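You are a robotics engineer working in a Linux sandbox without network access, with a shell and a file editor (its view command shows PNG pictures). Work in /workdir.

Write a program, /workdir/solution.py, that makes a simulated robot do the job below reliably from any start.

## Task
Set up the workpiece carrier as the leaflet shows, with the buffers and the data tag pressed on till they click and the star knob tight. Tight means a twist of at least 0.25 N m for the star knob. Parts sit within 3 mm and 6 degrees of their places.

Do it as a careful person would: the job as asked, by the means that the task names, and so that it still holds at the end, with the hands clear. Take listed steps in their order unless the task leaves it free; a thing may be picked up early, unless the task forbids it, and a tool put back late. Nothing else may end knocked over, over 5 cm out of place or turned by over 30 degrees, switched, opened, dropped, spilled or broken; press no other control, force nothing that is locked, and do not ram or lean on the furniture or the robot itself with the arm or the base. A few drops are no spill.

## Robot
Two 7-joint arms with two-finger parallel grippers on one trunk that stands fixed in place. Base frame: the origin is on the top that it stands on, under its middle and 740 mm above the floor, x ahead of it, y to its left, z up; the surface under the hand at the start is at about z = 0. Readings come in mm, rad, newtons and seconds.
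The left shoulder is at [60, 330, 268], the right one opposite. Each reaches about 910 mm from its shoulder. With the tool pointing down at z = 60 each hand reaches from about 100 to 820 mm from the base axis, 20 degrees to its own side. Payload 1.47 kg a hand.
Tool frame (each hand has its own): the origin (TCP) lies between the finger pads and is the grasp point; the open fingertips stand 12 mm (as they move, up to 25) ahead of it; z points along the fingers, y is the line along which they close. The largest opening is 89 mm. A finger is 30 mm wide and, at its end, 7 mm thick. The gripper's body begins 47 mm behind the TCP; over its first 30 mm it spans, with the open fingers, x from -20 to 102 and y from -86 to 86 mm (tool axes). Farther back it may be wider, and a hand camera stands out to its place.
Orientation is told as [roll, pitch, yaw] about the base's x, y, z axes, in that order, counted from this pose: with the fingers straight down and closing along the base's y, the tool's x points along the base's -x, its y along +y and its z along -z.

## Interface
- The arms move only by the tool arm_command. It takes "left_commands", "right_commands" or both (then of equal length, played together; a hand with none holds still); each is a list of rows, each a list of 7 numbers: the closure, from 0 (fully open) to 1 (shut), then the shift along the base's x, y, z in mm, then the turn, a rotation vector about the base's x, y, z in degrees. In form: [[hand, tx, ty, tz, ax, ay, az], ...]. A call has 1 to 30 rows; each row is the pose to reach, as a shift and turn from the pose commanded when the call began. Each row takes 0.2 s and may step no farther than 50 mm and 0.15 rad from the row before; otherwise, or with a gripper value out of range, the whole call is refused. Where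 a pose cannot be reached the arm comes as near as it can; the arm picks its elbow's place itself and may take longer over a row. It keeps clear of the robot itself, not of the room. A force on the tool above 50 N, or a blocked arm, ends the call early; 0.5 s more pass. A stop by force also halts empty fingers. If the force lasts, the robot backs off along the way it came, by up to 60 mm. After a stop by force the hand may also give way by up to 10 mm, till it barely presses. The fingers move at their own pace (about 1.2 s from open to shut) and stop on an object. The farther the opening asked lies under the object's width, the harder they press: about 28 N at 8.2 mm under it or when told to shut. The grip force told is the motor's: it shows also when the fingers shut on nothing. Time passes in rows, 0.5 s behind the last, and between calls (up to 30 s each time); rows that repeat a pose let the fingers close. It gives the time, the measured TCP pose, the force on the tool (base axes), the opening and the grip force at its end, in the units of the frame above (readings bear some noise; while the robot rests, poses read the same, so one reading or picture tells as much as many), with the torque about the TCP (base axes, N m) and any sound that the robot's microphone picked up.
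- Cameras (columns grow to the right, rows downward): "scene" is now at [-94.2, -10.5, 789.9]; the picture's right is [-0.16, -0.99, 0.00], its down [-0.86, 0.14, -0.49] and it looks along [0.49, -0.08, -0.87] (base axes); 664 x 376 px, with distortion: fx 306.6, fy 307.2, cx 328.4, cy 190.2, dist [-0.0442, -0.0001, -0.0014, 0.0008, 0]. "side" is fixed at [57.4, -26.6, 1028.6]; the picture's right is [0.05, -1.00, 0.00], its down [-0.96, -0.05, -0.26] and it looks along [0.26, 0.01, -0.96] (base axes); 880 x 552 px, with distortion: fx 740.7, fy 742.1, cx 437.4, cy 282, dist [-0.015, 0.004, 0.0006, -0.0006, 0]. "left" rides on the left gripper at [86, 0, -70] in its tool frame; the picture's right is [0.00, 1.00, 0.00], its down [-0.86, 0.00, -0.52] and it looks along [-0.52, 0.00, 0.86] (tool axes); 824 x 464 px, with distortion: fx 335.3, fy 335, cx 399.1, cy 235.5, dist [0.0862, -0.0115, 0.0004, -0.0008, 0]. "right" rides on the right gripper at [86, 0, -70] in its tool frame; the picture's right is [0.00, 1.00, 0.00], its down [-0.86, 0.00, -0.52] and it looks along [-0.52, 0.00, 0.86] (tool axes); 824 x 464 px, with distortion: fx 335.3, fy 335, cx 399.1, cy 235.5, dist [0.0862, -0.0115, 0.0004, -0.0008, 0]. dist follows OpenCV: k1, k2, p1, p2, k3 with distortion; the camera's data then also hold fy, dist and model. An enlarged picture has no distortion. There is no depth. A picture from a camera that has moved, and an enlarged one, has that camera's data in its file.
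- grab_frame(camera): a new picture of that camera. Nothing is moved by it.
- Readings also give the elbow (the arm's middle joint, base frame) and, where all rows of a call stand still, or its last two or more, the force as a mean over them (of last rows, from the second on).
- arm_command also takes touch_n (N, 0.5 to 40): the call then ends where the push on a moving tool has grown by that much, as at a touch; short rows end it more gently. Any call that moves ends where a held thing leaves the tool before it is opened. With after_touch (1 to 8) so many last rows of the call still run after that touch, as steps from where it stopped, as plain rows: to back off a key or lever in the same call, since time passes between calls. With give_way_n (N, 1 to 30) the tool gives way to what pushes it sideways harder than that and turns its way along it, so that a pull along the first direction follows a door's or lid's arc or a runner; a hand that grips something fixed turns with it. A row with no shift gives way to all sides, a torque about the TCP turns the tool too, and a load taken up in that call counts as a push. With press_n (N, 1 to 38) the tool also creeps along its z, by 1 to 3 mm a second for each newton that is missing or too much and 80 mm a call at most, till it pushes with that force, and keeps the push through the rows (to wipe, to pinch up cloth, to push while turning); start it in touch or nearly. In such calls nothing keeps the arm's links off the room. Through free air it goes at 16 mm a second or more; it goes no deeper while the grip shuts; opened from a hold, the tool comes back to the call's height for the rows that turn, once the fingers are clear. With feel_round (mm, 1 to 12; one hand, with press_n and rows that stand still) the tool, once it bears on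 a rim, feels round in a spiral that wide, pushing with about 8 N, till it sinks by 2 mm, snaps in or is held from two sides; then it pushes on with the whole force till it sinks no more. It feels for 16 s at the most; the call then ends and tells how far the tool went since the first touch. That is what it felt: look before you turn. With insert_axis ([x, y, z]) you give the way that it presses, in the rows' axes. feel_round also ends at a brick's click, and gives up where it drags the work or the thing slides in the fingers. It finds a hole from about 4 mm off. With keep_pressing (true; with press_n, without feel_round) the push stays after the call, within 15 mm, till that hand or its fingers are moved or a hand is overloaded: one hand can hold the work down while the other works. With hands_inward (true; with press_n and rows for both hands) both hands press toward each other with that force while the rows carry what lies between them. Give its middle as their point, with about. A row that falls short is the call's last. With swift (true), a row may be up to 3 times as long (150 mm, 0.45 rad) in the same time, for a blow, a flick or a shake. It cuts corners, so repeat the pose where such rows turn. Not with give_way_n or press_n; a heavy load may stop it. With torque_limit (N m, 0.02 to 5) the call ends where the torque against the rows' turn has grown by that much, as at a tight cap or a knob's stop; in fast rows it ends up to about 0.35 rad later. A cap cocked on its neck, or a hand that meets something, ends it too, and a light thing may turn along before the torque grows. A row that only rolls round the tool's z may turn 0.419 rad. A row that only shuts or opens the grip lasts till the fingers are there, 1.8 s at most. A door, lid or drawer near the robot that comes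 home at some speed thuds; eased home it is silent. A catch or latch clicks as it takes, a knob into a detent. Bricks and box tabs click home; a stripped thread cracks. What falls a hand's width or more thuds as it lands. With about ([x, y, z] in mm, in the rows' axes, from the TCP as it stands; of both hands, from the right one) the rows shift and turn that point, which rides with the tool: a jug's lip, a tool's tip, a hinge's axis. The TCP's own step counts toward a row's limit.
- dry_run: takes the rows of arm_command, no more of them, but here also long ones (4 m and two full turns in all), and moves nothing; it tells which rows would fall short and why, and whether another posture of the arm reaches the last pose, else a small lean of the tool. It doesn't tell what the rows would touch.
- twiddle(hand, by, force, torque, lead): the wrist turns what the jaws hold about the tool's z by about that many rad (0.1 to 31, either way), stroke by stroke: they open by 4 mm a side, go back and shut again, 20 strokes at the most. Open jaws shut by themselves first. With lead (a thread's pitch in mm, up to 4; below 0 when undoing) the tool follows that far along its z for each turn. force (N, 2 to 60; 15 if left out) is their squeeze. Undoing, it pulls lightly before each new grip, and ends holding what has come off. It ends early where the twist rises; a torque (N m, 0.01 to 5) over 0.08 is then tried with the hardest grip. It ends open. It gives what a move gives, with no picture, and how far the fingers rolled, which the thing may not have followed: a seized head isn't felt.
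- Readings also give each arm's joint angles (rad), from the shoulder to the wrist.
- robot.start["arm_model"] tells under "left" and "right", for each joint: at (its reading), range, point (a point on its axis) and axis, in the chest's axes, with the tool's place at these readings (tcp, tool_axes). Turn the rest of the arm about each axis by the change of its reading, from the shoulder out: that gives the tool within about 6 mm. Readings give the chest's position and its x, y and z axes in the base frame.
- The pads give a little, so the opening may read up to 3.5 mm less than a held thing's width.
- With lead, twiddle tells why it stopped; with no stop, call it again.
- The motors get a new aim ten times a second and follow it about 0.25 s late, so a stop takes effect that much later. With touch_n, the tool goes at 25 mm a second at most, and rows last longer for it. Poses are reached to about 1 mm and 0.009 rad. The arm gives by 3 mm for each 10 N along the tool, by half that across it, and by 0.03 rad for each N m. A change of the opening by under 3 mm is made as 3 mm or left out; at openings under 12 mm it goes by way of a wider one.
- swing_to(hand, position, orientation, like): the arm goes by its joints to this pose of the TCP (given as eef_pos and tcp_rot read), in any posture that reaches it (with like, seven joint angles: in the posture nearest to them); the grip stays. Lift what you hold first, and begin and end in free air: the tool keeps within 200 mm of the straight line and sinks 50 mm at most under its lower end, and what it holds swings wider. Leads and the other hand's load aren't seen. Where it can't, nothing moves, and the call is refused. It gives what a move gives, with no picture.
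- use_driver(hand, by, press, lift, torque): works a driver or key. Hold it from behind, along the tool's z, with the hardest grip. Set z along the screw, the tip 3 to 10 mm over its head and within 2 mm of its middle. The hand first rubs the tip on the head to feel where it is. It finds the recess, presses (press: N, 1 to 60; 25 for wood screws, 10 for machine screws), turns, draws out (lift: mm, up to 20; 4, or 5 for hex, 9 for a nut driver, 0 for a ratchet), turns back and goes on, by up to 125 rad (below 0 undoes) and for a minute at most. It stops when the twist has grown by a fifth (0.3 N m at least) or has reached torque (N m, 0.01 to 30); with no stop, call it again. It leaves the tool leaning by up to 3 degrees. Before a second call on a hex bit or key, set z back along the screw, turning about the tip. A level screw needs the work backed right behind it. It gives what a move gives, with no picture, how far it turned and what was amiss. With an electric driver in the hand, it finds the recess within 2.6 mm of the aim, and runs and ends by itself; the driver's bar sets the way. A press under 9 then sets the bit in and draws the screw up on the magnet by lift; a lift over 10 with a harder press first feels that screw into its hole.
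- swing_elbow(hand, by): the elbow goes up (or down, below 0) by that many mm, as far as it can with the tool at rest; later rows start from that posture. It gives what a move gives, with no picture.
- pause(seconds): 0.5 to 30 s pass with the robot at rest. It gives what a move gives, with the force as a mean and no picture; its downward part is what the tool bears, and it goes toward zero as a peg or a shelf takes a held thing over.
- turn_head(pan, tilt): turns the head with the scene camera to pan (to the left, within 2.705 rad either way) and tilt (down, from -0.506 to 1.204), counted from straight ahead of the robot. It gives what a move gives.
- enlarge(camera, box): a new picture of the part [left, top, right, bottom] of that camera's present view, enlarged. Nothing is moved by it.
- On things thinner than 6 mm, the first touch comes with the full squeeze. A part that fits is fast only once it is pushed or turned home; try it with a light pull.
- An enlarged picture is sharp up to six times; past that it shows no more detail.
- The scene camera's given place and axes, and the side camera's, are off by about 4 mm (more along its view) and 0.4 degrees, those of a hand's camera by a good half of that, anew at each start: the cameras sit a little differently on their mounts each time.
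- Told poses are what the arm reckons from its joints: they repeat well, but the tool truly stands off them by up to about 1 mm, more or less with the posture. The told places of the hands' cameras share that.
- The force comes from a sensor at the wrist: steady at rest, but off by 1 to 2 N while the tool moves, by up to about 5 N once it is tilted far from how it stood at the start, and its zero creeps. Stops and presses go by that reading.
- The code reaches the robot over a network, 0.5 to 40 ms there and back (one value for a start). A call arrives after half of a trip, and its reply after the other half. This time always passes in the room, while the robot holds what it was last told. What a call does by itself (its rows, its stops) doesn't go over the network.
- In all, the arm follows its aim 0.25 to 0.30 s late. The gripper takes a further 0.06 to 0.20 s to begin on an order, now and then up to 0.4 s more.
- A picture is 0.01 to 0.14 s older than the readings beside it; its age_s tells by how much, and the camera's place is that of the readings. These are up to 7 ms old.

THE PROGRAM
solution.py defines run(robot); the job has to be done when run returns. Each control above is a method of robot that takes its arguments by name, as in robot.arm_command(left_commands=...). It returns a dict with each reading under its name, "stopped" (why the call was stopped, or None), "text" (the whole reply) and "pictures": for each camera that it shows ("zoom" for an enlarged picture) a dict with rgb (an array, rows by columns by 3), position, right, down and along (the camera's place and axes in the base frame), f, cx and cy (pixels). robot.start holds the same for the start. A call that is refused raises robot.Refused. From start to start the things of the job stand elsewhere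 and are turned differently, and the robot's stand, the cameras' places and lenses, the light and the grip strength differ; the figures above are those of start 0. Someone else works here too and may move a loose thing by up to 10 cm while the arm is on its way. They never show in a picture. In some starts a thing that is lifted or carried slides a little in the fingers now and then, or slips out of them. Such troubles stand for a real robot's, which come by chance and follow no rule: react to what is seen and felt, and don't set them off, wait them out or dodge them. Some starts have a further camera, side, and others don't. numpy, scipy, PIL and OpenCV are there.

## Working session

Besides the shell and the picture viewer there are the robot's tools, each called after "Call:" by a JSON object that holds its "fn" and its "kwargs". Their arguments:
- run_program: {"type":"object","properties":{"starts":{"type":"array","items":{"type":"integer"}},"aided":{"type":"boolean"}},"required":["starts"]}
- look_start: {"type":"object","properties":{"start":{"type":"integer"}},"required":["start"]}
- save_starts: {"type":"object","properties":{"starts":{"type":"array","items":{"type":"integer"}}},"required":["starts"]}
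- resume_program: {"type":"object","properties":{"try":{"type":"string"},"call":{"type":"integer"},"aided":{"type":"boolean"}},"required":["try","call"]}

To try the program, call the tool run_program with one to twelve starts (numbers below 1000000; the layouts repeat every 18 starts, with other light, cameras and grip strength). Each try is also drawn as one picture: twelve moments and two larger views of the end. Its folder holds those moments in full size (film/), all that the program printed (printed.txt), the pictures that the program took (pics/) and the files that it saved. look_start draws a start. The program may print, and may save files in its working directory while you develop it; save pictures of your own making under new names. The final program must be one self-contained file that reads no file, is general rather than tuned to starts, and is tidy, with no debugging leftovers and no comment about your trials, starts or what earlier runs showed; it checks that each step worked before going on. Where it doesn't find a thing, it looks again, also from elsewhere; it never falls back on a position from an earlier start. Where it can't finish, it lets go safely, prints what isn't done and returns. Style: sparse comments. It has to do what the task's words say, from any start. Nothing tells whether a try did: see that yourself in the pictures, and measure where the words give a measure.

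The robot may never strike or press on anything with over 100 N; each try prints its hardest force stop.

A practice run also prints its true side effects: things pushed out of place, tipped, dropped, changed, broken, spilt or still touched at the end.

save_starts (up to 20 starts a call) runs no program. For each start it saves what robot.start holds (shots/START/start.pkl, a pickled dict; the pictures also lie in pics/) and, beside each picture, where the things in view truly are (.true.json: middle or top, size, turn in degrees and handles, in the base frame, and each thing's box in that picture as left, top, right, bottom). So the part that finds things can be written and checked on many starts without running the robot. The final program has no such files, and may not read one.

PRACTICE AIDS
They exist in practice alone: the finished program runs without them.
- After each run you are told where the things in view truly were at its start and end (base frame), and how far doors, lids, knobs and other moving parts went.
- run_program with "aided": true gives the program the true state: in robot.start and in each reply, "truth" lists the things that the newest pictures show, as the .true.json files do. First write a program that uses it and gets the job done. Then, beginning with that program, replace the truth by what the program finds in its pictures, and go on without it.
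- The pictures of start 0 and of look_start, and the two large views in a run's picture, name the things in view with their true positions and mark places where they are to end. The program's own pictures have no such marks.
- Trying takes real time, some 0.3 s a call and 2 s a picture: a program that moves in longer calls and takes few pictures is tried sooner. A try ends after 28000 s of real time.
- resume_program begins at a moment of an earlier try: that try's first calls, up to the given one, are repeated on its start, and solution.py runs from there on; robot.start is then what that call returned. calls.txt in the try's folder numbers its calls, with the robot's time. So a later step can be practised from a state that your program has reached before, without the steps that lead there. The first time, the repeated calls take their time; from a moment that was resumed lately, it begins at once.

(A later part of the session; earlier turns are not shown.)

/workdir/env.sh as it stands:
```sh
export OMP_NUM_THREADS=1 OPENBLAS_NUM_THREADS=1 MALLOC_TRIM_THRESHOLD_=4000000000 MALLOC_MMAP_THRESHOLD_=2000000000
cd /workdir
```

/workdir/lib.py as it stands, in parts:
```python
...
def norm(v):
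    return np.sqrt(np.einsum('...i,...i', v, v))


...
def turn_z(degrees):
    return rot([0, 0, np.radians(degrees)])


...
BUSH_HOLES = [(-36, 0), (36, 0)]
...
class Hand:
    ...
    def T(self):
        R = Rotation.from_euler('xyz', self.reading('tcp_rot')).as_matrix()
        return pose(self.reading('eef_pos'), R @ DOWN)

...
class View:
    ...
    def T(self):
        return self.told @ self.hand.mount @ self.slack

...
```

Call:
{"fn": "run_program", "kwargs": {"starts": [228,229,230,231,232,233,234,235,236,237,238,239]}}

```text
start 228: the program ran to its end; ended at 960 s after 677 calls; force stops 0; side effects: none; picture: runs/051_start228/film.png
truly, at the start (base frame, mm): carrier plate middle [289.0, 23.0, 39.0], turned -92.0 degrees; brass bush middle [278.0, -178.0, 22.0], turned -89.0 degrees; thin locating pin middle [222.0, -209.0, 32.0], turned -89.0 degrees; brass bush middle [280.0, -298.0, 22.0], turned -89.0 degrees; thick locating pin middle [197.0, -105.0, 11.0], turned 176.0 degrees; nest plate middle [349.0, -238.0, 38.0], turned -89.0 degrees; thick washer middle [224.0, 155.0, 4.0], turned -87.0 degrees; corner buffer middle [367.0, 357.0, 22.0], turned 125.0 degrees; corner buffer middle [347.0, 176.0, 22.0], turned 125.0 degrees; corner buffer middle [358.0, 290.0, 22.0], turned 63.0 degrees; corner buffer middle [270.0, 225.0, 22.0], turned 90.0 degrees; star knob middle [172.0, 219.0, 26.0], turned 167.0 degrees; data tag middle [266.0, 283.0, 19.0], turned -155.0 degrees; leaflet middle [520.0, 65.0, 133.0], turned -90.0 degrees; buffer board middle [270.0, 270.0, 9.0], turned -90.0 degrees; orange wiper middle [252.0, 557.0, 19.0], its own corners [[153.0, 536.0, 26.0], [165.0, 613.0, 1.0], [351.0, 656.0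, 1.0], [223.0, 512.0, 10.0]], 28% lying open
truly, at the end (base frame, mm): carrier plate middle [290.0, 23.0, 39.0], turned -92.0 degrees; brass bush middle [289.0, -14.0, 17.0], turned -45.0 degrees; thin locating pin middle [291.0, 59.0, 37.0], turned -153.0 degrees; brass bush middle [291.0, 59.0, 18.0], turned -18.0 degrees; thick locating pin middle [289.0, -13.0, 37.0], turned -125.0 degrees; nest plate middle [290.0, 23.0, 49.0], turned -92.0 degrees; thick washer middle [290.0, 23.0, 61.0], turned -59.0 degrees; corner buffer middle [228.0, 109.0, 30.0], turned 70.0 degrees; corner buffer middle [356.0, 105.0, 30.0], turned 115.0 degrees; corner buffer middle [224.0, -59.0, 30.0], turned -43.0 degrees; corner buffer middle [351.0, -63.0, 30.0], turned 69.0 degrees; star knob middle [290.0, 23.0, 79.0], turned 35.0 degrees; data tag middle [233.0, 24.0, 27.0], turned -66.0 degrees; orange wiper middle [252.0, 557.0, 19.0], its own corners [[153.0, 536.0, 26.0], [165.0, 613.0, 1.0], [351.0, 656.0, 1.0], [223.0, 512.0, 10.0]], 28% lying open; blue t-shirt middle [472.0, 576.0, 46.0], its own corners (two of the hem, then the upper outer ends) [[373.0, 619.0, 2.0], [405.0, 600.0, 1.0], [375.0, 536.0, 31.0], [375.0, 551.0, 4.0]], the middle of its top edge [530.0, 554.0, 79.0], 13% lying open; buffer board middle [270.0, 270.0, 9.0], turned -90.0 degrees
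the fingers met something beside the buffer; looking again

start 229: the program ran to its end; ended at 885 s after 469 calls; force stops 0; side effects: none; picture: runs/051_start229/film.png
truly, at the start (base frame, mm): carrier plate middle [249.0, -33.0, 39.0], turned 83.0 degrees; brass bush middle [340.0, -231.0, 22.0], turned -85.0 degrees; thin locating pin middle [285.0, -169.0, 11.0], turned -158.0 degrees; brass bush middle [350.0, -351.0, 22.0], turned -85.0 degrees; thick locating pin middle [177.0, -342.0, 11.0], turned -94.0 degrees; nest plate middle [415.0, -285.0, 38.0], turned -85.0 degrees; thick washer middle [229.0, 141.0, 16.0], turned 27.0 degrees; corner buffer middle [449.0, 277.0, 19.0], turned 35.0 degrees; corner buffer middle [426.0, 138.0, 22.0], turned -75.0 degrees; corner buffer middle [366.0, 227.0, 22.0], turned 35.0 degrees; corner buffer middle [337.0, 130.0, 22.0], turned -123.0 degrees; star knob middle [271.0, 285.0, 26.0], turned -12.0 degrees; data tag middle [325.0, 298.0, 19.0], turned -82.0 degrees; leaflet middle [585.0, -30.0, 133.0], turned -90.0 degrees; buffer board middle [332.0, 204.0, 9.0], turned -89.0 degrees; pin board middle [350.0, -291.0, 15.0], turned -85.0 degrees
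truly, at the end (base frame, mm): carrier plate middle [249.0, -34.0, 39.0], turned 83.0 degrees; brass bush middle [244.0, -69.0, 18.0], turned -45.0 degrees; thin locating pin middle [245.0, -69.0, 37.0], turned 142.0 degrees; brass bush middle [254.0, 2.0, 17.0], turned -8.0 degrees; thick locating pin middle [254.0, 2.0, 37.0], turned 145.0 degrees; nest plate middle [250.0, -34.0, 49.0], turned 83.0 degrees; thick washer middle [250.0, -33.0, 61.0], turned 24.0 degrees; corner buffer middle [323.0, 42.0, 30.0], turned -62.0 degrees; corner buffer middle [175.0, -109.0, 30.0], turned -143.0 degrees; corner buffer middle [302.0, -125.0, 30.0], turned -4.0 degrees; corner buffer middle [196.0, 58.0, 30.0], turned -143.0 degrees; star knob middle [249.0, -34.0, 79.0], turned -133.0 degrees; data tag middle [306.0, -41.0, 27.0], turned -28.0 degrees; orange wiper middle [302.0, 507.0, 19.0], its own corners [[203.0, 486.0, 26.0], [215.0, 563.0, 1.0], [401.0, 606.0, 1.0], [273.0, 462.0, 10.0]], 28% lying open; blue t-shirt middle [522.0, 526.0, 46.0], its own corners (two of the hem, then the upper outer ends) [[423.0, 569.0, 2.0], [455.0, 550.0, 1.0], [425.0, 486.0, 31.0], [425.0, 501.0, 4.0]], the middle of its top edge [580.0, 504.0, 79.0], 13% lying open; pin board middle [350.0, -290.0, 15.0], turned -85.0 degrees

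start 230: the program ran to its end; ended at 1391 s after 691 calls; force stops 0; side effects: none; picture: runs/051_start230/film.png
truly, at the start (base frame, mm): carrier plate middle [234.0, 65.0, 39.0], turned -88.0 degrees; brass bush middle [98.0, -133.0, 12.0], turned -27.0 degrees; thin locating pin middle [213.0, -70.0, 27.0], turned 124.0 degrees; brass bush middle [441.0, -158.0, 12.0], turned 84.0 degrees; thick locating pin middle [200.0, -366.0, 11.0], turned 172.0 degrees; nest plate middle [330.0, -208.0, 38.0], turned -97.0 degrees; thick washer middle [295.0, 227.0, 10.0], turned -123.0 degrees; corner buffer middle [355.0, 425.0, 22.0], turned -32.0 degrees; corner buffer middle [348.0, 296.0, 22.0], turned 111.0 degrees; corner buffer middle [374.0, 361.0, 17.0], turned 167.0 degrees; corner buffer middle [214.0, 368.0, 22.0], turned 64.0 degrees; star knob middle [186.0, 228.0, 17.0], turned 61.0 degrees; data tag middle [288.0, 343.0, 19.0], turned 174.0 degrees; leaflet middle [517.0, 104.0, 133.0], turned -90.0 degrees; blue t-shirt middle [472.0, 626.0, 46.0], its own corners (two of the hem, then the upper outer ends) [[373.0, 669.0, 2.0], [405.0, 650.0, 1.0], [375.0, 586.0, 31.0], [375.0, 601.0, 4.0]], the middle of its top edge [530.0, 604.0, 79.0], 13% lying open; orange wiper middle [252.0, 607.0, 19.0], its own corners [[153.0, 586.0, 26.0], [165.0, 663.0, 1.0], [351.0, 706.0, 1.0], [223.0, 562.0, 10.0]], 28% lying open
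truly, at the end (base frame, mm): carrier plate middle [235.0, 68.0, 39.0], turned -88.0 degrees; brass bush middle [236.0, 32.0, 17.0], turned 47.0 degrees; thin locating pin middle [233.0, 105.0, 37.0], turned 142.0 degrees; brass bush middle [234.0, 105.0, 18.0], turned 167.0 degrees; thick locating pin middle [236.0, 32.0, 37.0], turned 119.0 degrees; nest plate middle [234.0, 69.0, 49.0], turned -88.0 degrees; thick washer middle [234.0, 69.0, 61.0], turned -96.0 degrees; corner buffer middle [296.0, 154.0, 30.0], turned -88.0 degrees; corner buffer middle [168.0, 150.0, 30.0], turned 89.0 degrees; corner buffer middle [174.0, -18.0, 30.0], turned 159.0 degrees; corner buffer middle [301.0, -13.0, 30.0], turned 12.0 degrees; star knob middle [235.0, 68.0, 79.0], turned 174.0 degrees; data tag middle [178.0, 66.0, 27.0], turned 180.0 degrees; orange wiper middle [252.0, 607.0, 19.0], its own corners [[153.0, 586.0, 26.0], [165.0, 663.0, 1.0], [351.0, 706.0, 1.0], [223.0, 562.0, 10.0]], 28% lying open; buffer board middle [253.0, 337.0, 9.0], turned -90.0 degrees; blue t-shirt middle [472.0, 626.0, 46.0], its own corners (two of the hem, then the upper outer ends) [[373.0, 669.0, 2.0], [405.0, 650.0, 1.0], [375.0, 586.0, 31.0], [375.0, 601.0, 4.0]], the middle of its top edge [530.0, 604.0, 79.0], 13% lying open
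stopped in row 10 (left hand): the held thing left the tool; looking again
the washer is not where it was seen; looking again
stopped in row 5 (left hand): the held thing left the tool; looking again
stopped in row 15 (left hand): the held thing left the tool; looking again

start 231: the program ran to its end; ended at 1061 s after 541 calls; force stops 0; side effects: none; picture: runs/051_start231/film.png
truly, at the start (base frame, mm): carrier plate middle [296.0, 10.0, 39.0], turned 122.0 degrees; brass bush middle [365.0, -175.0, 22.0], turned -90.0 degrees; thin locating pin middle [194.0, -192.0, 11.0], turned 91.0 degrees; brass bush middle [507.0, -311.0, 14.0], turned 90.0 degrees; thick locating pin middle [247.0, -294.0, 27.0], turned 43.0 degrees; nest plate middle [435.0, -235.0, 38.0], turned -90.0 degrees; thick washer middle [415.0, 171.0, 14.0], turned 161.0 degrees; corner buffer middle [494.0, 224.0, 17.0], turned -99.0 degrees; corner buffer middle [357.0, 338.0, 22.0], turned 3.0 degrees; corner buffer middle [297.0, 312.0, 22.0], turned 177.0 degrees; corner buffer middle [328.0, 234.0, 22.0], turned -114.0 degrees; star knob middle [431.0, 342.0, 26.0], turned -73.0 degrees; data tag middle [275.0, 159.0, 15.0], turned 1.0 degrees; buffer board middle [370.0, 270.0, 9.0], turned -90.0 degrees; leaflet middle [635.0, 20.0, 133.0], turned -90.0 degrees; pin board middle [370.0, -235.0, 15.0], turned -90.0 degrees
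truly, at the end (base frame, mm): carrier plate middle [297.0, 9.0, 39.0], turned 122.0 degrees; brass bush middle [316.0, -21.0, 18.0], turned -34.0 degrees; thin locating pin middle [316.0, -21.0, 37.0], turned -28.0 degrees; brass bush middle [278.0, 39.0, 17.0], turned -74.0 degrees; thick locating pin middle [278.0, 39.0, 37.0], turned -20.0 degrees; nest plate middle [298.0, 9.0, 49.0], turned 122.0 degrees; thick washer middle [296.0, 9.0, 61.0], turned 44.0 degrees; corner buffer middle [307.0, 114.0, 30.0], turned 174.0 degrees; corner buffer middle [396.0, -28.0, 30.0], turned -107.0 degrees; corner buffer middle [287.0, -96.0, 30.0], turned 104.0 degrees; corner buffer middle [198.0, 46.0, 30.0], turned -133.0 degrees; star knob middle [297.0, 9.0, 79.0], turned 141.0 degrees; data tag middle [345.0, 39.0, 27.0], turned -38.0 degrees; orange wiper middle [352.0, 557.0, 19.0], its own corners [[253.0, 536.0, 26.0], [265.0, 613.0, 1.0], [451.0, 656.0, 1.0], [323.0, 513.0, 10.0]], 28% lying open; buffer board middle [370.0, 270.0, 9.0], turned -90.0 degrees; pin board middle [370.0, -235.0, 15.0], turned -90.0 degrees
stopped in row 18 (right hand): the held thing left the tool; looking again
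the bush did not come along; looking again

start 232: the program ran to its end; ended at 875 s after 463 calls; force stops 0; side effects: none; picture: runs/051_start232/film.png
truly, at the start (base frame, mm): carrier plate middle [222.0, 14.0, 39.0], turned -101.0 degrees; brass bush middle [434.0, -149.0, 12.0], turned -75.0 degrees; thin locating pin middle [283.0, -399.0, 11.0], turned -6.0 degrees; brass bush middle [394.0, -294.0, 12.0], turned -158.0 degrees; thick locating pin middle [149.0, -205.0, 27.0], turned -159.0 degrees; nest plate middle [335.0, -235.0, 38.0], turned -90.0 degrees; thick washer middle [210.0, 270.0, 16.0], turned -90.0 degrees; corner buffer middle [339.0, 165.0, 18.0], turned -76.0 degrees; corner buffer middle [335.0, 225.0, 22.0], turned 90.0 degrees; corner buffer middle [278.0, 165.0, 18.0], turned 72.0 degrees; corner buffer middle [270.0, 225.0, 22.0], turned 90.0 degrees; star knob middle [200.0, 184.0, 26.0], turned -174.0 degrees; data tag middle [239.0, 335.0, 19.0], turned -97.0 degrees; leaflet middle [518.0, 126.0, 133.0], turned -89.0 degrees; buffer board middle [270.0, 270.0, 9.0], turned -90.0 degrees; blue t-shirt middle [472.0, 576.0, 46.0], its own corners (two of the hem, then the upper outer ends) [[373.0, 619.0, 2.0], [405.0, 600.0, 1.0], [375.0, 536.0, 31.0], [375.0, 551.0, 4.0]], the middle of its top edge [530.0, 554.0, 79.0], 13% lying open
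truly, at the end (base frame, mm): carrier plate middle [222.0, 14.0, 39.0], turned -101.0 degrees; brass bush middle [215.0, -21.0, 17.0], turned -74.0 degrees; thin locating pin middle [229.0, 50.0, 37.0], turned 7.0 degrees; brass bush middle [229.0, 49.0, 18.0], turned -64.0 degrees; thick locating pin middle [215.0, -21.0, 37.0], turned 101.0 degrees; nest plate middle [222.0, 15.0, 49.0], turned -101.0 degrees; thick washer middle [223.0, 14.0, 61.0], turned -52.0 degrees; corner buffer middle [175.0, 109.0, 30.0], turned 152.0 degrees; corner buffer middle [301.0, 84.0, 30.0], turned 62.0 degrees; corner buffer middle [143.0, -56.0, 30.0], turned 21.0 degrees; corner buffer middle [269.0, -81.0, 30.0], turned 55.0 degrees; star knob middle [222.0, 14.0, 79.0], turned 113.0 degrees; data tag middle [166.0, 25.0, 27.0], turned 142.0 degrees; orange wiper middle [252.0, 557.0, 19.0], its own corners [[153.0, 536.0, 26.0], [165.0, 613.0, 1.0], [351.0, 656.0, 1.0], [223.0, 512.0, 10.0]], 28% lying open; blue t-shirt middle [472.0, 576.0, 46.0], its own corners (two of the hem, then the upper outer ends) [[373.0, 619.0, 2.0], [405.0, 600.0, 1.0], [375.0, 536.0, 31.0], [375.0, 551.0, 4.0]], the middle of its top edge [530.0, 554.0, 79.0], 13% lying open; buffer board middle [270.0, 270.0, 9.0], turned -90.0 degrees

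start 233: the program ran to its end; ended at 776 s after 408 calls; force stops 0; side effects: none; picture: runs/051_start233/film.png
truly, at the start (base frame, mm): carrier plate middle [282.0, 16.0, 39.0], turned -92.0 degrees; brass bush middle [442.0, -128.0, 12.0], turned 171.0 degrees; thin locating pin middle [258.0, -205.0, 32.0], turned -90.0 degrees; brass bush middle [315.0, -295.0, 22.0], turned -90.0 degrees; thick locating pin middle [198.0, -307.0, 27.0], turned -68.0 degrees; nest plate middle [385.0, -235.0, 38.0], turned -90.0 degrees; thick washer middle [338.0, 304.0, 16.0], turned -154.0 degrees; corner buffer middle [379.0, 373.0, 19.0], turned 50.0 degrees; corner buffer middle [385.0, 225.0, 22.0], turned 90.0 degrees; corner buffer middle [404.0, 291.0, 22.0], turned -160.0 degrees; corner buffer middle [329.0, 163.0, 17.0], turned 111.0 degrees; star knob middle [260.0, 210.0, 26.0], turned 90.0 degrees; data tag middle [286.0, 361.0, 19.0], turned -163.0 degrees; leaflet middle [579.0, 40.0, 133.0], turned -90.0 degrees; blue t-shirt middle [522.0, 576.0, 46.0], its own corners (two of the hem, then the upper outer ends) [[423.0, 619.0, 2.0], [455.0, 600.0, 1.0], [425.0, 536.0, 31.0], [425.0, 551.0, 4.0]], the middle of its top edge [580.0, 554.0, 79.0], 13% lying open; orange wiper middle [302.0, 557.0, 19.0], its own corners [[203.0, 536.0, 26.0], [215.0, 613.0, 1.0], [401.0, 656.0, 1.0], [273.0, 512.0, 10.0]], 28% lying open
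truly, at the end (base frame, mm): carrier plate middle [282.0, 17.0, 39.0], turned -92.0 degrees; brass bush middle [281.0, -19.0, 18.0], turned -17.0 degrees; thin locating pin middle [283.0, 53.0, 37.0], turned -77.0 degrees; brass bush middle [283.0, 53.0, 18.0], turned -38.0 degrees; thick locating pin middle [281.0, -19.0, 37.0], turned 95.0 degrees; nest plate middle [282.0, 17.0, 49.0], turned -92.0 degrees; thick washer middle [282.0, 17.0, 61.0], turned 153.0 degrees; corner buffer middle [215.0, -65.0, 30.0], turned 49.0 degrees; corner buffer middle [343.0, -69.0, 30.0], turned 51.0 degrees; corner buffer middle [348.0, 99.0, 30.0], turned -128.0 degrees; corner buffer middle [220.0, 103.0, 30.0], turned 177.0 degrees; star knob middle [282.0, 17.0, 79.0], turned -6.0 degrees; data tag middle [225.0, 18.0, 27.0], turned -138.0 degrees; orange wiper middle [302.0, 557.0, 19.0], its own corners [[203.0, 536.0, 26.0], [215.0, 613.0, 1.0], [401.0, 656.0, 1.0], [273.0, 512.0, 10.0]], 28% lying open; blue t-shirt middle [522.0, 576.0, 46.0], its own corners (two of the hem, then the upper outer ends) [[423.0, 619.0, 2.0], [455.0, 600.0, 1.0], [425.0, 536.0, 31.0], [425.0, 551.0, 4.0]], the middle of its top edge [580.0, 554.0, 79.0], 13% lying open; buffer board middle [320.0, 270.0, 9.0], turned -90.0 degrees

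start 234: the program ran to its end; ended at 970 s after 492 calls; force stops 0; side effects: none; picture: runs/051_start234/film.png
truly, at the start (base frame, mm): carrier plate middle [361.0, -41.0, 39.0], turned -159.0 degrees; brass bush middle [365.0, -225.0, 22.0], turned -90.0 degrees; thin locating pin middle [247.0, -249.0, 27.0], turned -136.0 degrees; brass bush middle [365.0, -345.0, 22.0], turned -90.0 degrees; thick locating pin middle [266.0, -128.0, 11.0], turned 1.0 degrees; nest plate middle [435.0, -285.0, 38.0], turned -90.0 degrees; thick washer middle [310.0, 220.0, 16.0], turned -90.0 degrees; corner buffer middle [369.0, 301.0, 22.0], turned -126.0 degrees; corner buffer middle [445.0, 110.0, 17.0], turned 106.0 degrees; corner buffer middle [295.0, 313.0, 22.0], turned 112.0 degrees; corner buffer middle [259.0, 112.0, 17.0], turned -34.0 degrees; star knob middle [461.0, 177.0, 26.0], turned -86.0 degrees; data tag middle [368.0, 130.0, 19.0], turned -127.0 degrees; buffer board middle [370.0, 220.0, 9.0], turned -90.0 degrees; leaflet middle [617.0, -94.0, 133.0], turned -89.0 degrees; orange wiper middle [352.0, 507.0, 19.0], its own corners [[253.0, 486.0, 26.0], [265.0, 563.0, 1.0], [451.0, 606.0, 1.0], [323.0, 463.0, 10.0]], 28% lying open
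truly, at the end (base frame, mm): carrier plate middle [362.0, -41.0, 39.0], turned -159.0 degrees; brass bush middle [396.0, -29.0, 18.0], turned -84.0 degrees; thin locating pin middle [396.0, -29.0, 37.0], turned 115.0 degrees; brass bush middle [328.0, -54.0, 17.0], turned -42.0 degrees; thick locating pin middle [328.0, -54.0, 37.0], turned -123.0 degrees; nest plate middle [363.0, -41.0, 49.0], turned -159.0 degrees; thick washer middle [361.0, -42.0, 61.0], turned -22.0 degrees; corner buffer middle [463.0, -72.0, 30.0], turned -140.0 degrees; corner buffer middle [260.0, -11.0, 30.0], turned 74.0 degrees; corner buffer middle [306.0, -131.0, 30.0], turned 30.0 degrees; corner buffer middle [418.0, 48.0, 30.0], turned -24.0 degrees; star knob middle [362.0, -41.0, 79.0], turned -88.0 degrees; data tag middle [341.0, 12.0, 27.0], turned -131.0 degrees; orange wiper middle [352.0, 507.0, 19.0], its own corners [[253.0, 486.0, 26.0], [265.0, 563.0, 1.0], [451.0, 606.0, 1.0], [323.0, 463.0, 10.0]], 28% lying open; pin board middle [369.0, -286.0, 15.0], turned -90.0 degrees; blue t-shirt middle [571.0, 526.0, 46.0], its own corners (two of the hem, then the upper outer ends) [[473.0, 569.0, 2.0], [505.0, 551.0, 1.0], [474.0, 486.0, 31.0], [475.0, 501.0, 4.0]], the middle of its top edge [630.0, 505.0, 79.0], 13% lying open
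stopped in row 3 (right hand): the held thing left the tool; looking again
the washer did not come along; looking again

start 235: the program ran to its end; ended at 1022 s after 546 calls; force stops 0; side effects: none; picture: runs/051_start235/film.png
truly, at the start (base frame, mm): carrier plate middle [328.0, -94.0, 39.0], turned 3.0 degrees; brass bush middle [200.0, -442.0, 12.0], turned 135.0 degrees; thin locating pin middle [249.0, -225.0, 27.0], turned -118.0 degrees; brass bush middle [327.0, -421.0, 22.0], turned -92.0 degrees; thick locating pin middle [271.0, -388.0, 32.0], turned -92.0 degrees; nest plate middle [399.0, -363.0, 38.0], turned -92.0 degrees; thick washer middle [288.0, 64.0, 14.0], turned -108.0 degrees; corner buffer middle [382.0, 221.0, 22.0], turned 97.0 degrees; corner buffer middle [400.0, 93.0, 22.0], turned 145.0 degrees; corner buffer middle [320.0, 187.0, 22.0], turned 162.0 degrees; corner buffer middle [306.0, 261.0, 22.0], turned -143.0 degrees; star knob middle [441.0, 210.0, 14.0], turned 23.0 degrees; data tag middle [267.0, 179.0, 19.0], turned -85.0 degrees; leaflet middle [569.0, -82.0, 133.0], turned -88.0 degrees; buffer board middle [323.0, 169.0, 9.0], turned -83.0 degrees; pin board middle [334.0, -361.0, 15.0], turned -92.0 degrees
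truly, at the end (base frame, mm): carrier plate middle [329.0, -95.0, 39.0], turned 3.0 degrees; brass bush middle [365.0, -92.0, 17.0], turned 135.0 degrees; thin locating pin middle [293.0, -96.0, 37.0], turned 3.0 degrees; brass bush middle [293.0, -96.0, 18.0], turned -45.0 degrees; thick locating pin middle [365.0, -92.0, 37.0], turned 11.0 degrees; nest plate middle [329.0, -95.0, 49.0], turned 3.0 degrees; thick washer middle [329.0, -95.0, 61.0], turned -179.0 degrees; corner buffer middle [248.0, -163.0, 30.0], turned 32.0 degrees; corner buffer middle [242.0, -35.0, 30.0], turned 150.0 degrees; corner buffer middle [409.0, -27.0, 30.0], turned 152.0 degrees; corner buffer middle [416.0, -155.0, 30.0], turned -73.0 degrees; star knob middle [329.0, -95.0, 79.0], turned -94.0 degrees; data tag middle [331.0, -152.0, 27.0], turned -122.0 degrees; orange wiper middle [302.0, 457.0, 19.0], its own corners [[203.0, 436.0, 26.0], [215.0, 513.0, 1.0], [401.0, 556.0, 1.0], [273.0, 413.0, 10.0]], 28% lying open; pin board middle [334.0, -361.0, 15.0], turned -92.0 degrees; blue t-shirt middle [521.0, 476.0, 46.0], its own corners (two of the hem, then the upper outer ends) [[423.0, 519.0, 2.0], [455.0, 501.0, 1.0], [424.0, 436.0, 31.0], [425.0, 451.0, 4.0]], the middle of its top edge [580.0, 455.0, 79.0], 13% lying open
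the nest did not come along; looking again
stopped in row 15 (left hand): the held thing left the tool; looking again
the knob has moved; looking again

start 236: the program ran to its end; ended at 752 s after 398 calls; force stops 0; side effects: none; picture: runs/051_start236/film.png
truly, at the start (base frame, mm): carrier plate middle [340.0, -18.0, 39.0], turned 161.0 degrees; brass bush middle [308.0, -399.0, 12.0], turned 81.0 degrees; thin locating pin middle [197.0, -316.0, 27.0], turned 140.0 degrees; brass bush middle [445.0, -313.0, 12.0], turned -7.0 degrees; thick locating pin middle [309.0, -173.0, 27.0], turned -99.0 degrees; nest plate middle [385.0, -285.0, 38.0], turned -90.0 degrees; thick washer middle [275.0, 258.0, 16.0], turned -98.0 degrees; corner buffer middle [419.0, 328.0, 22.0], turned 99.0 degrees; corner buffer middle [441.0, 161.0, 19.0], turned -109.0 degrees; corner buffer middle [341.0, 295.0, 22.0], turned 82.0 degrees; corner buffer middle [329.0, 173.0, 22.0], turned -52.0 degrees; star knob middle [260.0, 175.0, 26.0], turned 174.0 degrees; data tag middle [283.0, 318.0, 19.0], turned 82.0 degrees; leaflet middle [577.0, -40.0, 133.0], turned -91.0 degrees; buffer board middle [335.0, 250.0, 9.0], turned -98.0 degrees; blue t-shirt middle [522.0, 526.0, 46.0], its own corners (two of the hem, then the upper outer ends) [[423.0, 569.0, 2.0], [455.0, 550.0, 1.0], [425.0, 486.0, 31.0], [425.0, 501.0, 4.0]], the middle of its top edge [580.0, 504.0, 79.0], 13% lying open
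truly, at the end (base frame, mm): carrier plate middle [340.0, -18.0, 39.0], turned 161.0 degrees; brass bush middle [374.0, -29.0, 18.0], turned -149.0 degrees; thin locating pin middle [374.0, -29.0, 37.0], turned -70.0 degrees; brass bush middle [306.0, -6.0, 17.0], turned -16.0 degrees; thick locating pin middle [306.0, -5.0, 37.0], turned -68.0 degrees; nest plate middle [340.0, -17.0, 49.0], turned 160.0 degrees; thick washer middle [340.0, -18.0, 61.0], turned 176.0 degrees; corner buffer middle [440.0, 15.0, 30.0], turned 108.0 degrees; corner buffer middle [282.0, 70.0, 30.0], turned 177.0 degrees; corner buffer middle [398.0, -106.0, 30.0], turned 49.0 degrees; corner buffer middle [240.0, -51.0, 30.0], turned -85.0 degrees; star knob middle [340.0, -18.0, 79.0], turned 110.0 degrees; data tag middle [359.0, 36.0, 27.0], turned 154.0 degrees; orange wiper middle [302.0, 507.0, 19.0], its own corners [[203.0, 486.0, 26.0], [215.0, 563.0, 1.0], [401.0, 606.0, 1.0], [273.0, 462.0, 10.0]], 28% lying open; blue t-shirt middle [522.0, 526.0, 46.0], its own corners (two of the hem, then the upper outer ends) [[423.0, 569.0, 2.0], [455.0, 550.0, 1.0], [425.0, 486.0, 31.0], [425.0, 501.0, 4.0]], the middle of its top edge [580.0, 504.0, 79.0], 13% lying open; pin board middle [320.0, -285.0, 15.0], turned -90.0 degrees

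start 237: the program ran to its end; ended at 975 s after 492 calls; force stops 0; side effects: none; picture: runs/051_start237/film.png
truly, at the start (base frame, mm): carrier plate middle [259.0, 15.0, 39.0], turned -97.0 degrees; brass bush middle [107.0, -197.0, 12.0], turned -19.0 degrees; thin locating pin middle [265.0, -123.0, 27.0], turned 160.0 degrees; brass bush middle [269.0, -318.0, 22.0], turned -95.0 degrees; thick locating pin middle [153.0, -286.0, 11.0], turned -16.0 degrees; nest plate middle [343.0, -264.0, 38.0], turned -95.0 degrees; thick washer middle [233.0, 297.0, 16.0], turned -7.0 degrees; corner buffer middle [373.0, 349.0, 22.0], turned 16.0 degrees; corner buffer middle [393.0, 227.0, 22.0], turned 157.0 degrees; corner buffer middle [306.0, 308.0, 22.0], turned 84.0 degrees; corner buffer middle [296.0, 218.0, 22.0], turned 84.0 degrees; star knob middle [250.0, 361.0, 26.0], turned -16.0 degrees; data tag middle [307.0, 168.0, 19.0], turned -170.0 degrees; leaflet middle [535.0, 20.0, 133.0], turned -90.0 degrees; blue t-shirt middle [471.0, 576.0, 46.0], its own corners (two of the hem, then the upper outer ends) [[373.0, 619.0, 2.0], [405.0, 601.0, 1.0], [374.0, 536.0, 31.0], [375.0, 551.0, 4.0]], the middle of its top edge [530.0, 555.0, 79.0], 13% lying open; buffer board middle [301.0, 263.0, 9.0], turned -96.0 degrees
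truly, at the end (base frame, mm): carrier plate middle [259.0, 15.0, 39.0], turned -96.0 degrees; brass bush middle [255.0, -21.0, 17.0], turned -6.0 degrees; thin locating pin middle [262.0, 51.0, 37.0], turned 170.0 degrees; brass bush middle [262.0, 51.0, 18.0], turned -9.0 degrees; thick locating pin middle [255.0, -21.0, 37.0], turned -21.0 degrees; nest plate middle [258.0, 15.0, 49.0], turned -97.0 degrees; thick washer middle [258.0, 14.0, 61.0], turned 85.0 degrees; corner buffer middle [186.0, -61.0, 30.0], turned -58.0 degrees; corner buffer middle [332.0, 91.0, 30.0], turned 89.0 degrees; corner buffer middle [205.0, 106.0, 30.0], turned 41.0 degrees; corner buffer middle [313.0, -76.0, 30.0], turned 43.0 degrees; star knob middle [259.0, 15.0, 79.0], turned -150.0 degrees; data tag middle [202.0, 21.0, 27.0], turned 157.0 degrees; orange wiper middle [252.0, 557.0, 19.0], its own corners [[153.0, 536.0, 26.0], [165.0, 613.0, 1.0], [351.0, 656.0, 1.0], [223.0, 513.0, 10.0]], 28% lying open; blue t-shirt middle [471.0, 576.0, 46.0], its own corners (two of the hem, then the upper outer ends) [[373.0, 619.0, 2.0], [405.0, 601.0, 1.0], [374.0, 536.0, 31.0], [375.0, 551.0, 4.0]], the middle of its top edge [530.0, 555.0, 79.0], 13% lying open; pin board middle [311.0, -263.0, 15.0], turned -96.0 degrees

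start 238: the program ran to its end; ended at 1288 s after 659 calls; force stops 0; side effects: none; picture: runs/051_start238/film.png
truly, at the start (base frame, mm): carrier plate middle [276.0, 15.0, 39.0], turned -94.0 degrees; brass bush middle [253.0, -99.0, 18.0], turned 170.0 degrees; thin locating pin middle [483.0, -280.0, 11.0], turned -64.0 degrees; brass bush middle [238.0, -388.0, 12.0], turned 50.0 degrees; thick locating pin middle [143.0, -228.0, 11.0], turned 87.0 degrees; nest plate middle [385.0, -235.0, 38.0], turned -90.0 degrees; thick washer middle [355.0, 171.0, 14.0], turned 116.0 degrees; corner buffer middle [373.0, 363.0, 22.0], turned 95.0 degrees; corner buffer middle [445.0, 209.0, 16.0], turned 107.0 degrees; corner buffer middle [310.0, 281.0, 22.0], turned -99.0 degrees; corner buffer middle [409.0, 302.0, 22.0], turned -76.0 degrees; star knob middle [239.0, 206.0, 26.0], turned 104.0 degrees; data tag middle [260.0, 330.0, 19.0], turned 90.0 degrees; leaflet middle [571.0, -58.0, 133.0], turned -91.0 degrees; buffer board middle [320.0, 270.0, 9.0], turned -90.0 degrees; pin board middle [320.0, -235.0, 15.0], turned -90.0 degrees
truly, at the end (base frame, mm): carrier plate middle [274.0, 16.0, 39.0], turned -93.0 degrees; brass bush middle [276.0, 52.0, 18.0], turned -167.0 degrees; thin locating pin middle [276.0, 52.0, 37.0], turned -82.0 degrees; brass bush middle [272.0, -20.0, 17.0], turned -171.0 degrees; thick locating pin middle [272.0, -20.0, 37.0], turned -88.0 degrees; nest plate middle [275.0, 16.0, 49.0], turned -93.0 degrees; thick washer middle [274.0, 15.0, 61.0], turned 82.0 degrees; corner buffer middle [333.0, -72.0, 30.0], turned 34.0 degrees; corner buffer middle [205.0, -65.0, 30.0], turned 1.0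 degrees; corner buffer middle [215.0, 103.0, 30.0], turned -152.0 degrees; corner buffer middle [343.0, 96.0, 30.0], turned -64.0 degrees; star knob middle [274.0, 16.0, 79.0], turned 22.0 degrees; data tag middle [217.0, 19.0, 27.0], turned 127.0 degrees; orange wiper middle [302.0, 557.0, 19.0], its own corners [[203.0, 536.0, 26.0], [215.0, 613.0, 1.0], [401.0, 656.0, 1.0], [273.0, 513.0, 10.0]], 28% lying open; blue t-shirt middle [521.0, 576.0, 46.0], its own corners (two of the hem, then the upper outer ends) [[423.0, 619.0, 2.0], [455.0, 601.0, 1.0], [424.0, 536.0, 31.0], [425.0, 551.0, 4.0]], the middle of its top edge [580.0, 555.0, 79.0], 13% lying open; buffer board middle [320.0, 270.0, 9.0], turned -90.0 degrees
stopped in row 12 (right hand): the held thing left the tool; looking again
the thick pin did not come along; looking again

start 239: the program ran to its end; ended at 819 s after 417 calls; force stops 0; side effects: none; picture: runs/051_start239/film.png
truly, at the start (base frame, mm): carrier plate middle [247.0, 69.0, 39.0], turned -89.0 degrees; brass bush middle [161.0, -103.0, 12.0], turned 85.0 degrees; thin locating pin middle [197.0, -185.0, 32.0], turned -86.0 degrees; brass bush middle [259.0, -271.0, 22.0], turned -86.0 degrees; thick locating pin middle [221.0, -64.0, 27.0], turned 125.0 degrees; nest plate middle [325.0, -206.0, 38.0], turned -86.0 degrees; thick washer middle [203.0, 332.0, 16.0], turned -95.0 degrees; corner buffer middle [356.0, 388.0, 22.0], turned -45.0 degrees; corner buffer middle [287.0, 253.0, 22.0], turned 53.0 degrees; corner buffer middle [267.0, 371.0, 22.0], turned 85.0 degrees; corner buffer middle [379.0, 239.0, 17.0], turned 3.0 degrees; star knob middle [218.0, 221.0, 14.0], turned -20.0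 degrees; data tag middle [220.0, 417.0, 19.0], turned 58.0 degrees; leaflet middle [524.0, 143.0, 133.0], turned -91.0 degrees; blue t-shirt middle [472.0, 626.0, 46.0], its own corners (two of the hem, then the upper outer ends) [[373.0, 669.0, 2.0], [405.0, 650.0, 1.0], [375.0, 586.0, 31.0], [375.0, 601.0, 4.0]], the middle of its top edge [530.0, 604.0, 79.0], 13% lying open; orange wiper middle [252.0, 607.0, 19.0], its own corners [[153.0, 586.0, 26.0], [165.0, 663.0, 1.0], [351.0, 706.0, 1.0], [223.0, 562.0, 10.0]], 28% lying open
truly, at the end (base frame, mm): carrier plate middle [246.0, 70.0, 39.0], turned -89.0 degrees; brass bush middle [247.0, 34.0, 17.0], turned 88.0 degrees; thin locating pin middle [246.0, 106.0, 37.0], turned -157.0 degrees; brass bush middle [246.0, 106.0, 18.0], turned -14.0 degrees; thick locating pin middle [247.0, 34.0, 37.0], turned 121.0 degrees; nest plate middle [246.0, 70.0, 49.0], turned -90.0 degrees; thick washer middle [247.0, 70.0, 61.0], turned 113.0 degrees; corner buffer middle [310.0, 155.0, 30.0], turned -97.0 degrees; corner buffer middle [182.0, 153.0, 30.0], turned 9.0 degrees; corner buffer middle [311.0, -13.0, 30.0], turned -89.0 degrees; corner buffer middle [183.0, -15.0, 30.0], turned 95.0 degrees; star knob middle [246.0, 70.0, 79.0], turned -81.0 degrees; data tag middle [189.0, 69.0, 27.0], turned -100.0 degrees; orange wiper middle [252.0, 607.0, 19.0], its own corners [[153.0, 586.0, 26.0], [165.0, 663.0, 1.0], [351.0, 706.0, 1.0], [223.0, 562.0, 10.0]], 28% lying open; buffer board middle [263.0, 326.0, 9.0], turned -95.0 degrees; blue t-shirt middle [472.0, 626.0, 46.0], its own corners (two of the hem, then the upper outer ends) [[373.0, 669.0, 2.0], [405.0, 650.0, 1.0], [375.0, 586.0, 31.0], [375.0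, 601.0, 4.0]], the middle of its top edge [530.0, 604.0, 79.0], 13% lying open
```

```bash
cd /workdir && . ./env.sh && cmp solution.py v/solution_051.py && cmp solution.py runs/051_start239/solution.py && echo same && cat runs/051_start*/printed.txt | sed -E 's/stopped in row [0-9]+ \([a-z]+ hand\): //' | sort | uniq -c && python3 - <<'EOF'
from PIL import Image, ImageDraw
import glob, numpy as np
out2=Image.new('RGB',(400*4,320*3)); out=Image.new('RGB',(400*4,250*3))
for k,n in enumerate(range(228,240)):
    g=Image.open(sorted(glob.glob(f'runs/051_start{n}/film/11_*'))[0]).convert('RGB')
    w=g.resize((400,250),Image.LANCZOS); ImageDraw.Draw(w).text((4,4),str(n),fill=(255,255,0)); out.paste(w,(k%4*400,k//4*250))
    a=np.asarray(g).astype(int)
    m=(a[...,2]>a[...,0]+55)&(a[...,2]>130); m[:150]=0; m[:, :230]=0; m[:,440:]=0; m[270:]=0
    ys,xs=np.nonzero(m); cx,cy=int(np.median(xs)),int(np.median(ys))
    c=g.crop((cx-60,cy-48,cx+60,cy+48)).resize((400,320),Image.BICUBIC); ImageDraw.Draw(c).text((4,4),str(n),fill=(255,255,0))
    out2.paste(c,(k%4*400,k//4*320))
out2.save('/tmp/end_b.png'); out.save('/tmp/end_a.png')

# end truth from the run's reply: carrier (x, y, yaw); buffers; tag; thin pin; thick pin; nest (x, y, yaw); washer; knob
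import lib
D={228:((290,23,-92),[(228,109),(356,105),(224,-59),(351,-63)],(233,24),(291,59),(289,-13),(290,23,-92),(290,23),(290,23)),
229:((249,-34,83),[(323,42),(175,-109),(302,-125),(196,58)],(306,-41),(245,-69),(254,2),(250,-34,83),(250,-33),(249,-34)),
230:((235,68,-88),[(296,154),(168,150),(174,-18),(301,-13)],(178,66),(233,105),(236,32),(234,69,-88),(234,69),(235,68)),
231:((297,9,122),[(307,114),(396,-28),(287,-96),(198,46)],(345,39),(316,-21),(278,39),(298,9,122),(296,9),(297,9)),
232:((222,14,-101),[(175,109),(301,84),(143,-56),(269,-81)],(166,25),(229,50),(215,-21),(222,15,-101),(223,14),(222,14)),
233:((282,17,-92),[(215,-65),(343,-69),(348,99),(220,103)],(225,18),(283,53),(281,-19),(282,17,-92),(282,17),(282,17)),
234:((362,-41,-159),[(463,-72),(260,-11),(306,-131),(418,48)],(341,12),(396,-29),(328,-54),(363,-41,-159),(361,-42),(362,-41)),
235:((329,-95,3),[(248,-163),(242,-35),(409,-27),(416,-155)],(331,-152),(293,-96),(365,-92),(329,-95,3),(329,-95),(329,-95)),
236:((340,-18,161),[(440,15),(282,70),(398,-106),(240,-51)],(359,36),(374,-29),(306,-5),(340,-17,160),(340,-18),(340,-18)),
237:((259,15,-96),[(186,-61),(332,91),(205,106),(313,-76)],(202,21),(262,51),(255,-21),(258,15,-97),(258,14),(259,15)),
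238:((274,16,-93),[(333,-72),(205,-65),(215,103),(343,96)],(217,19),(276,52),(272,-20),(275,16,-93),(274,15),(274,16)),
239:((246,70,-89),[(310,155),(182,153),(311,-13),(183,-15)],(189,69),(246,106),(247,34),(246,70,-90),(247,70),(246,70))}
for n,(c,bs,tag,thin,thick,nest,wa,kn) in D.items():
    R=lib.turn_z(c[2])[:2,:2]; loc=lambda p:R.T@(np.array(p[:2])-c[:2])
    e=[min(np.linalg.norm(loc(b)-s) for b in bs) for s in np.array(lib.STUDS)]+[np.linalg.norm(loc(p)-s) for p,s in ((tag,lib.TAG_PEG),(thin,lib.BUSH_HOLES[0]),(thick,lib.BUSH_HOLES[1]),(nest,(0,0)),(wa,(0,0)),(kn,(0,0)))]
    print(n,'worst %.1f mm'%max(e),'nest yaw',nest[2]-c[2])
EOF
grep -h -A1 "twiddle" runs/050_start2*/trace.txt | grep -o -E "(the twist|torque asked|stopped).{0,200}" | sort | uniq -c | sort -rn | head -6 | cut -c1-260
```

```text
same
      1 the bush did not come along; looking again
      1 the fingers met something beside the buffer; looking again
      7 the held thing left the tool; looking again
      1 the knob has moved; looking again
      1 the nest did not come along; looking again
      1 the thick pin did not come along; looking again
      1 the washer did not come along; looking again
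      1 the washer is not where it was seen; looking again
228 worst 1.0 mm nest yaw 0
229 worst 1.4 mm nest yaw 0
230 worst 1.4 mm nest yaw 0
231 worst 1.0 mm nest yaw 0
232 worst 1.0 mm nest yaw 0
233 worst 1.0 mm nest yaw 0
234 worst 1.4 mm nest yaw 0
235 worst 1.1 mm nest yaw 0
236 worst 1.3 mm nest yaw -1
237 worst 1.4 mm nest yaw -1
238 worst 1.0 mm nest yaw 0
239 worst 1.5 mm nest yaw -1
      4 stopped: the twist at the wrist rose to the torque asked for
```

View /tmp/end_b.png

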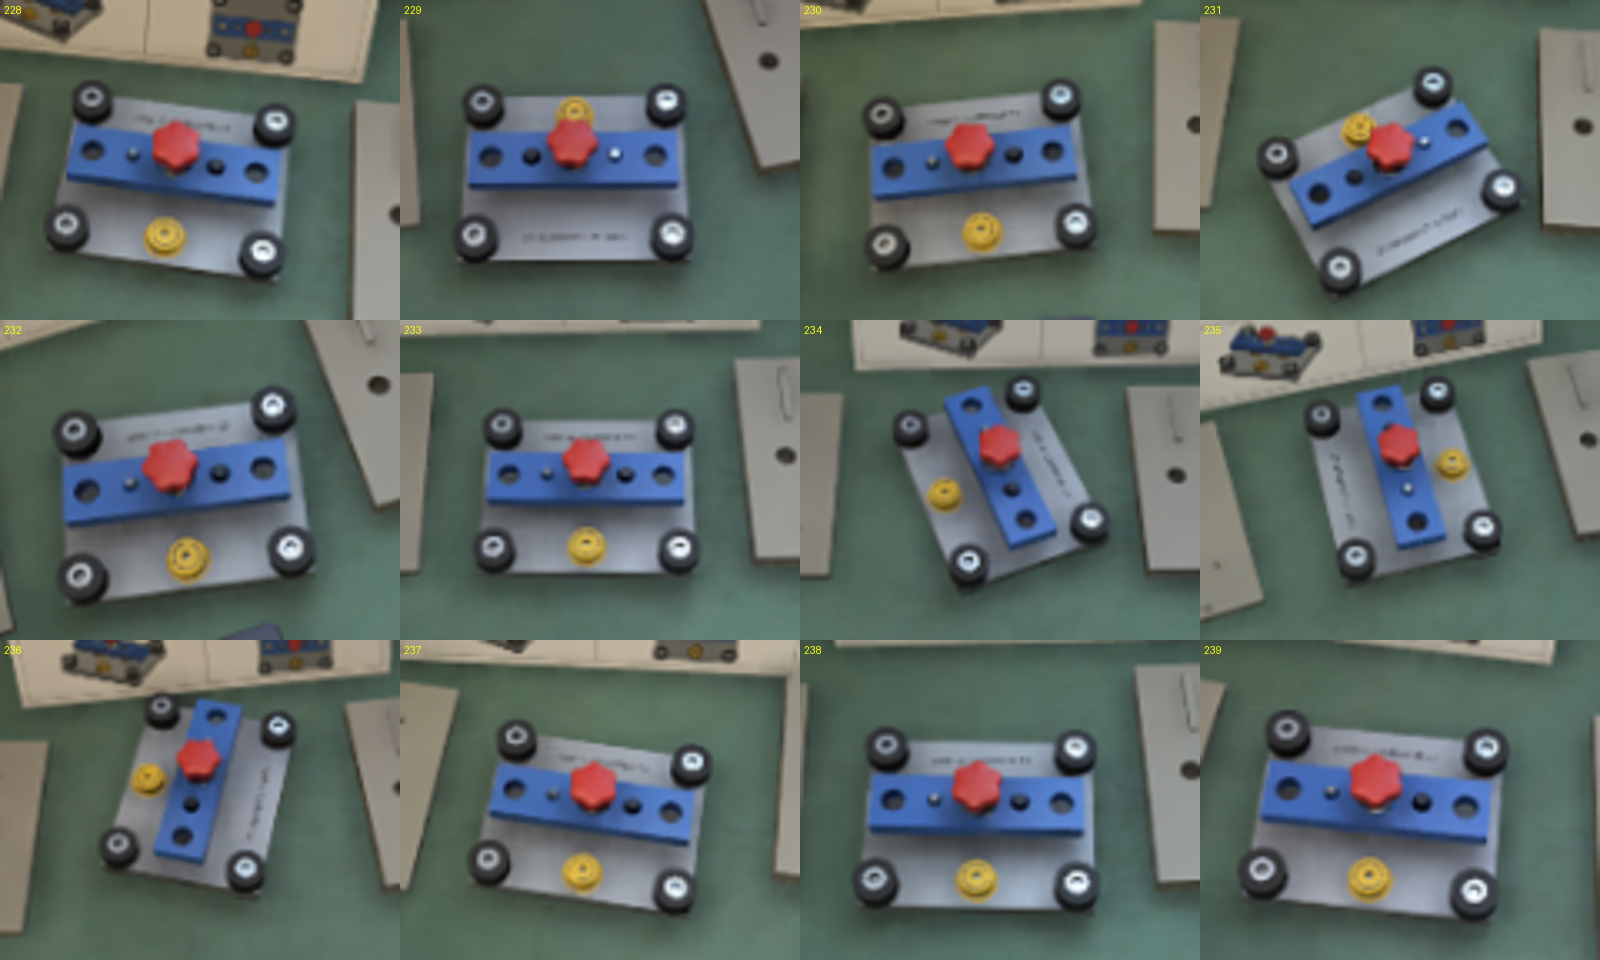

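View /tmp/end_a.png

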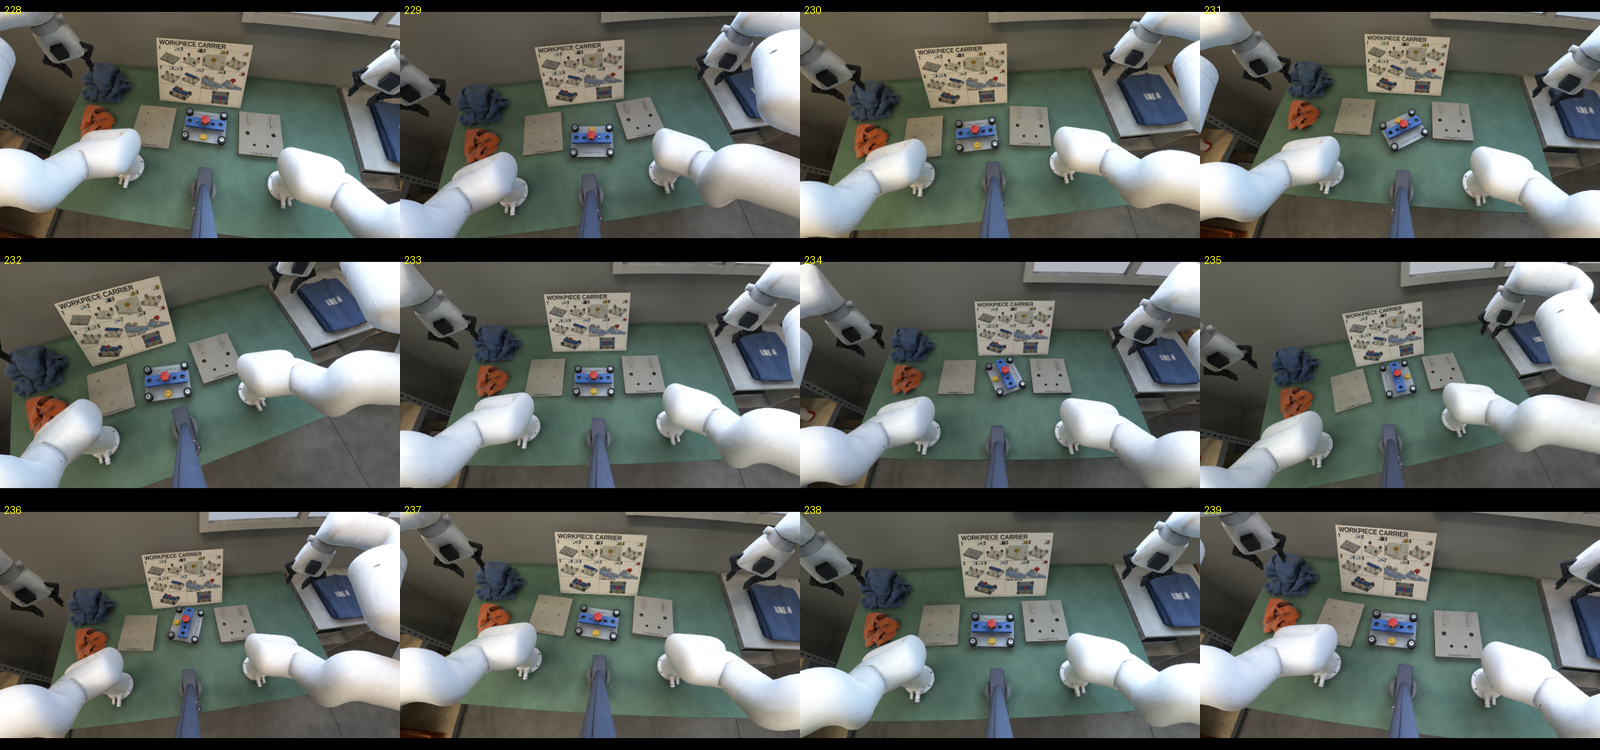

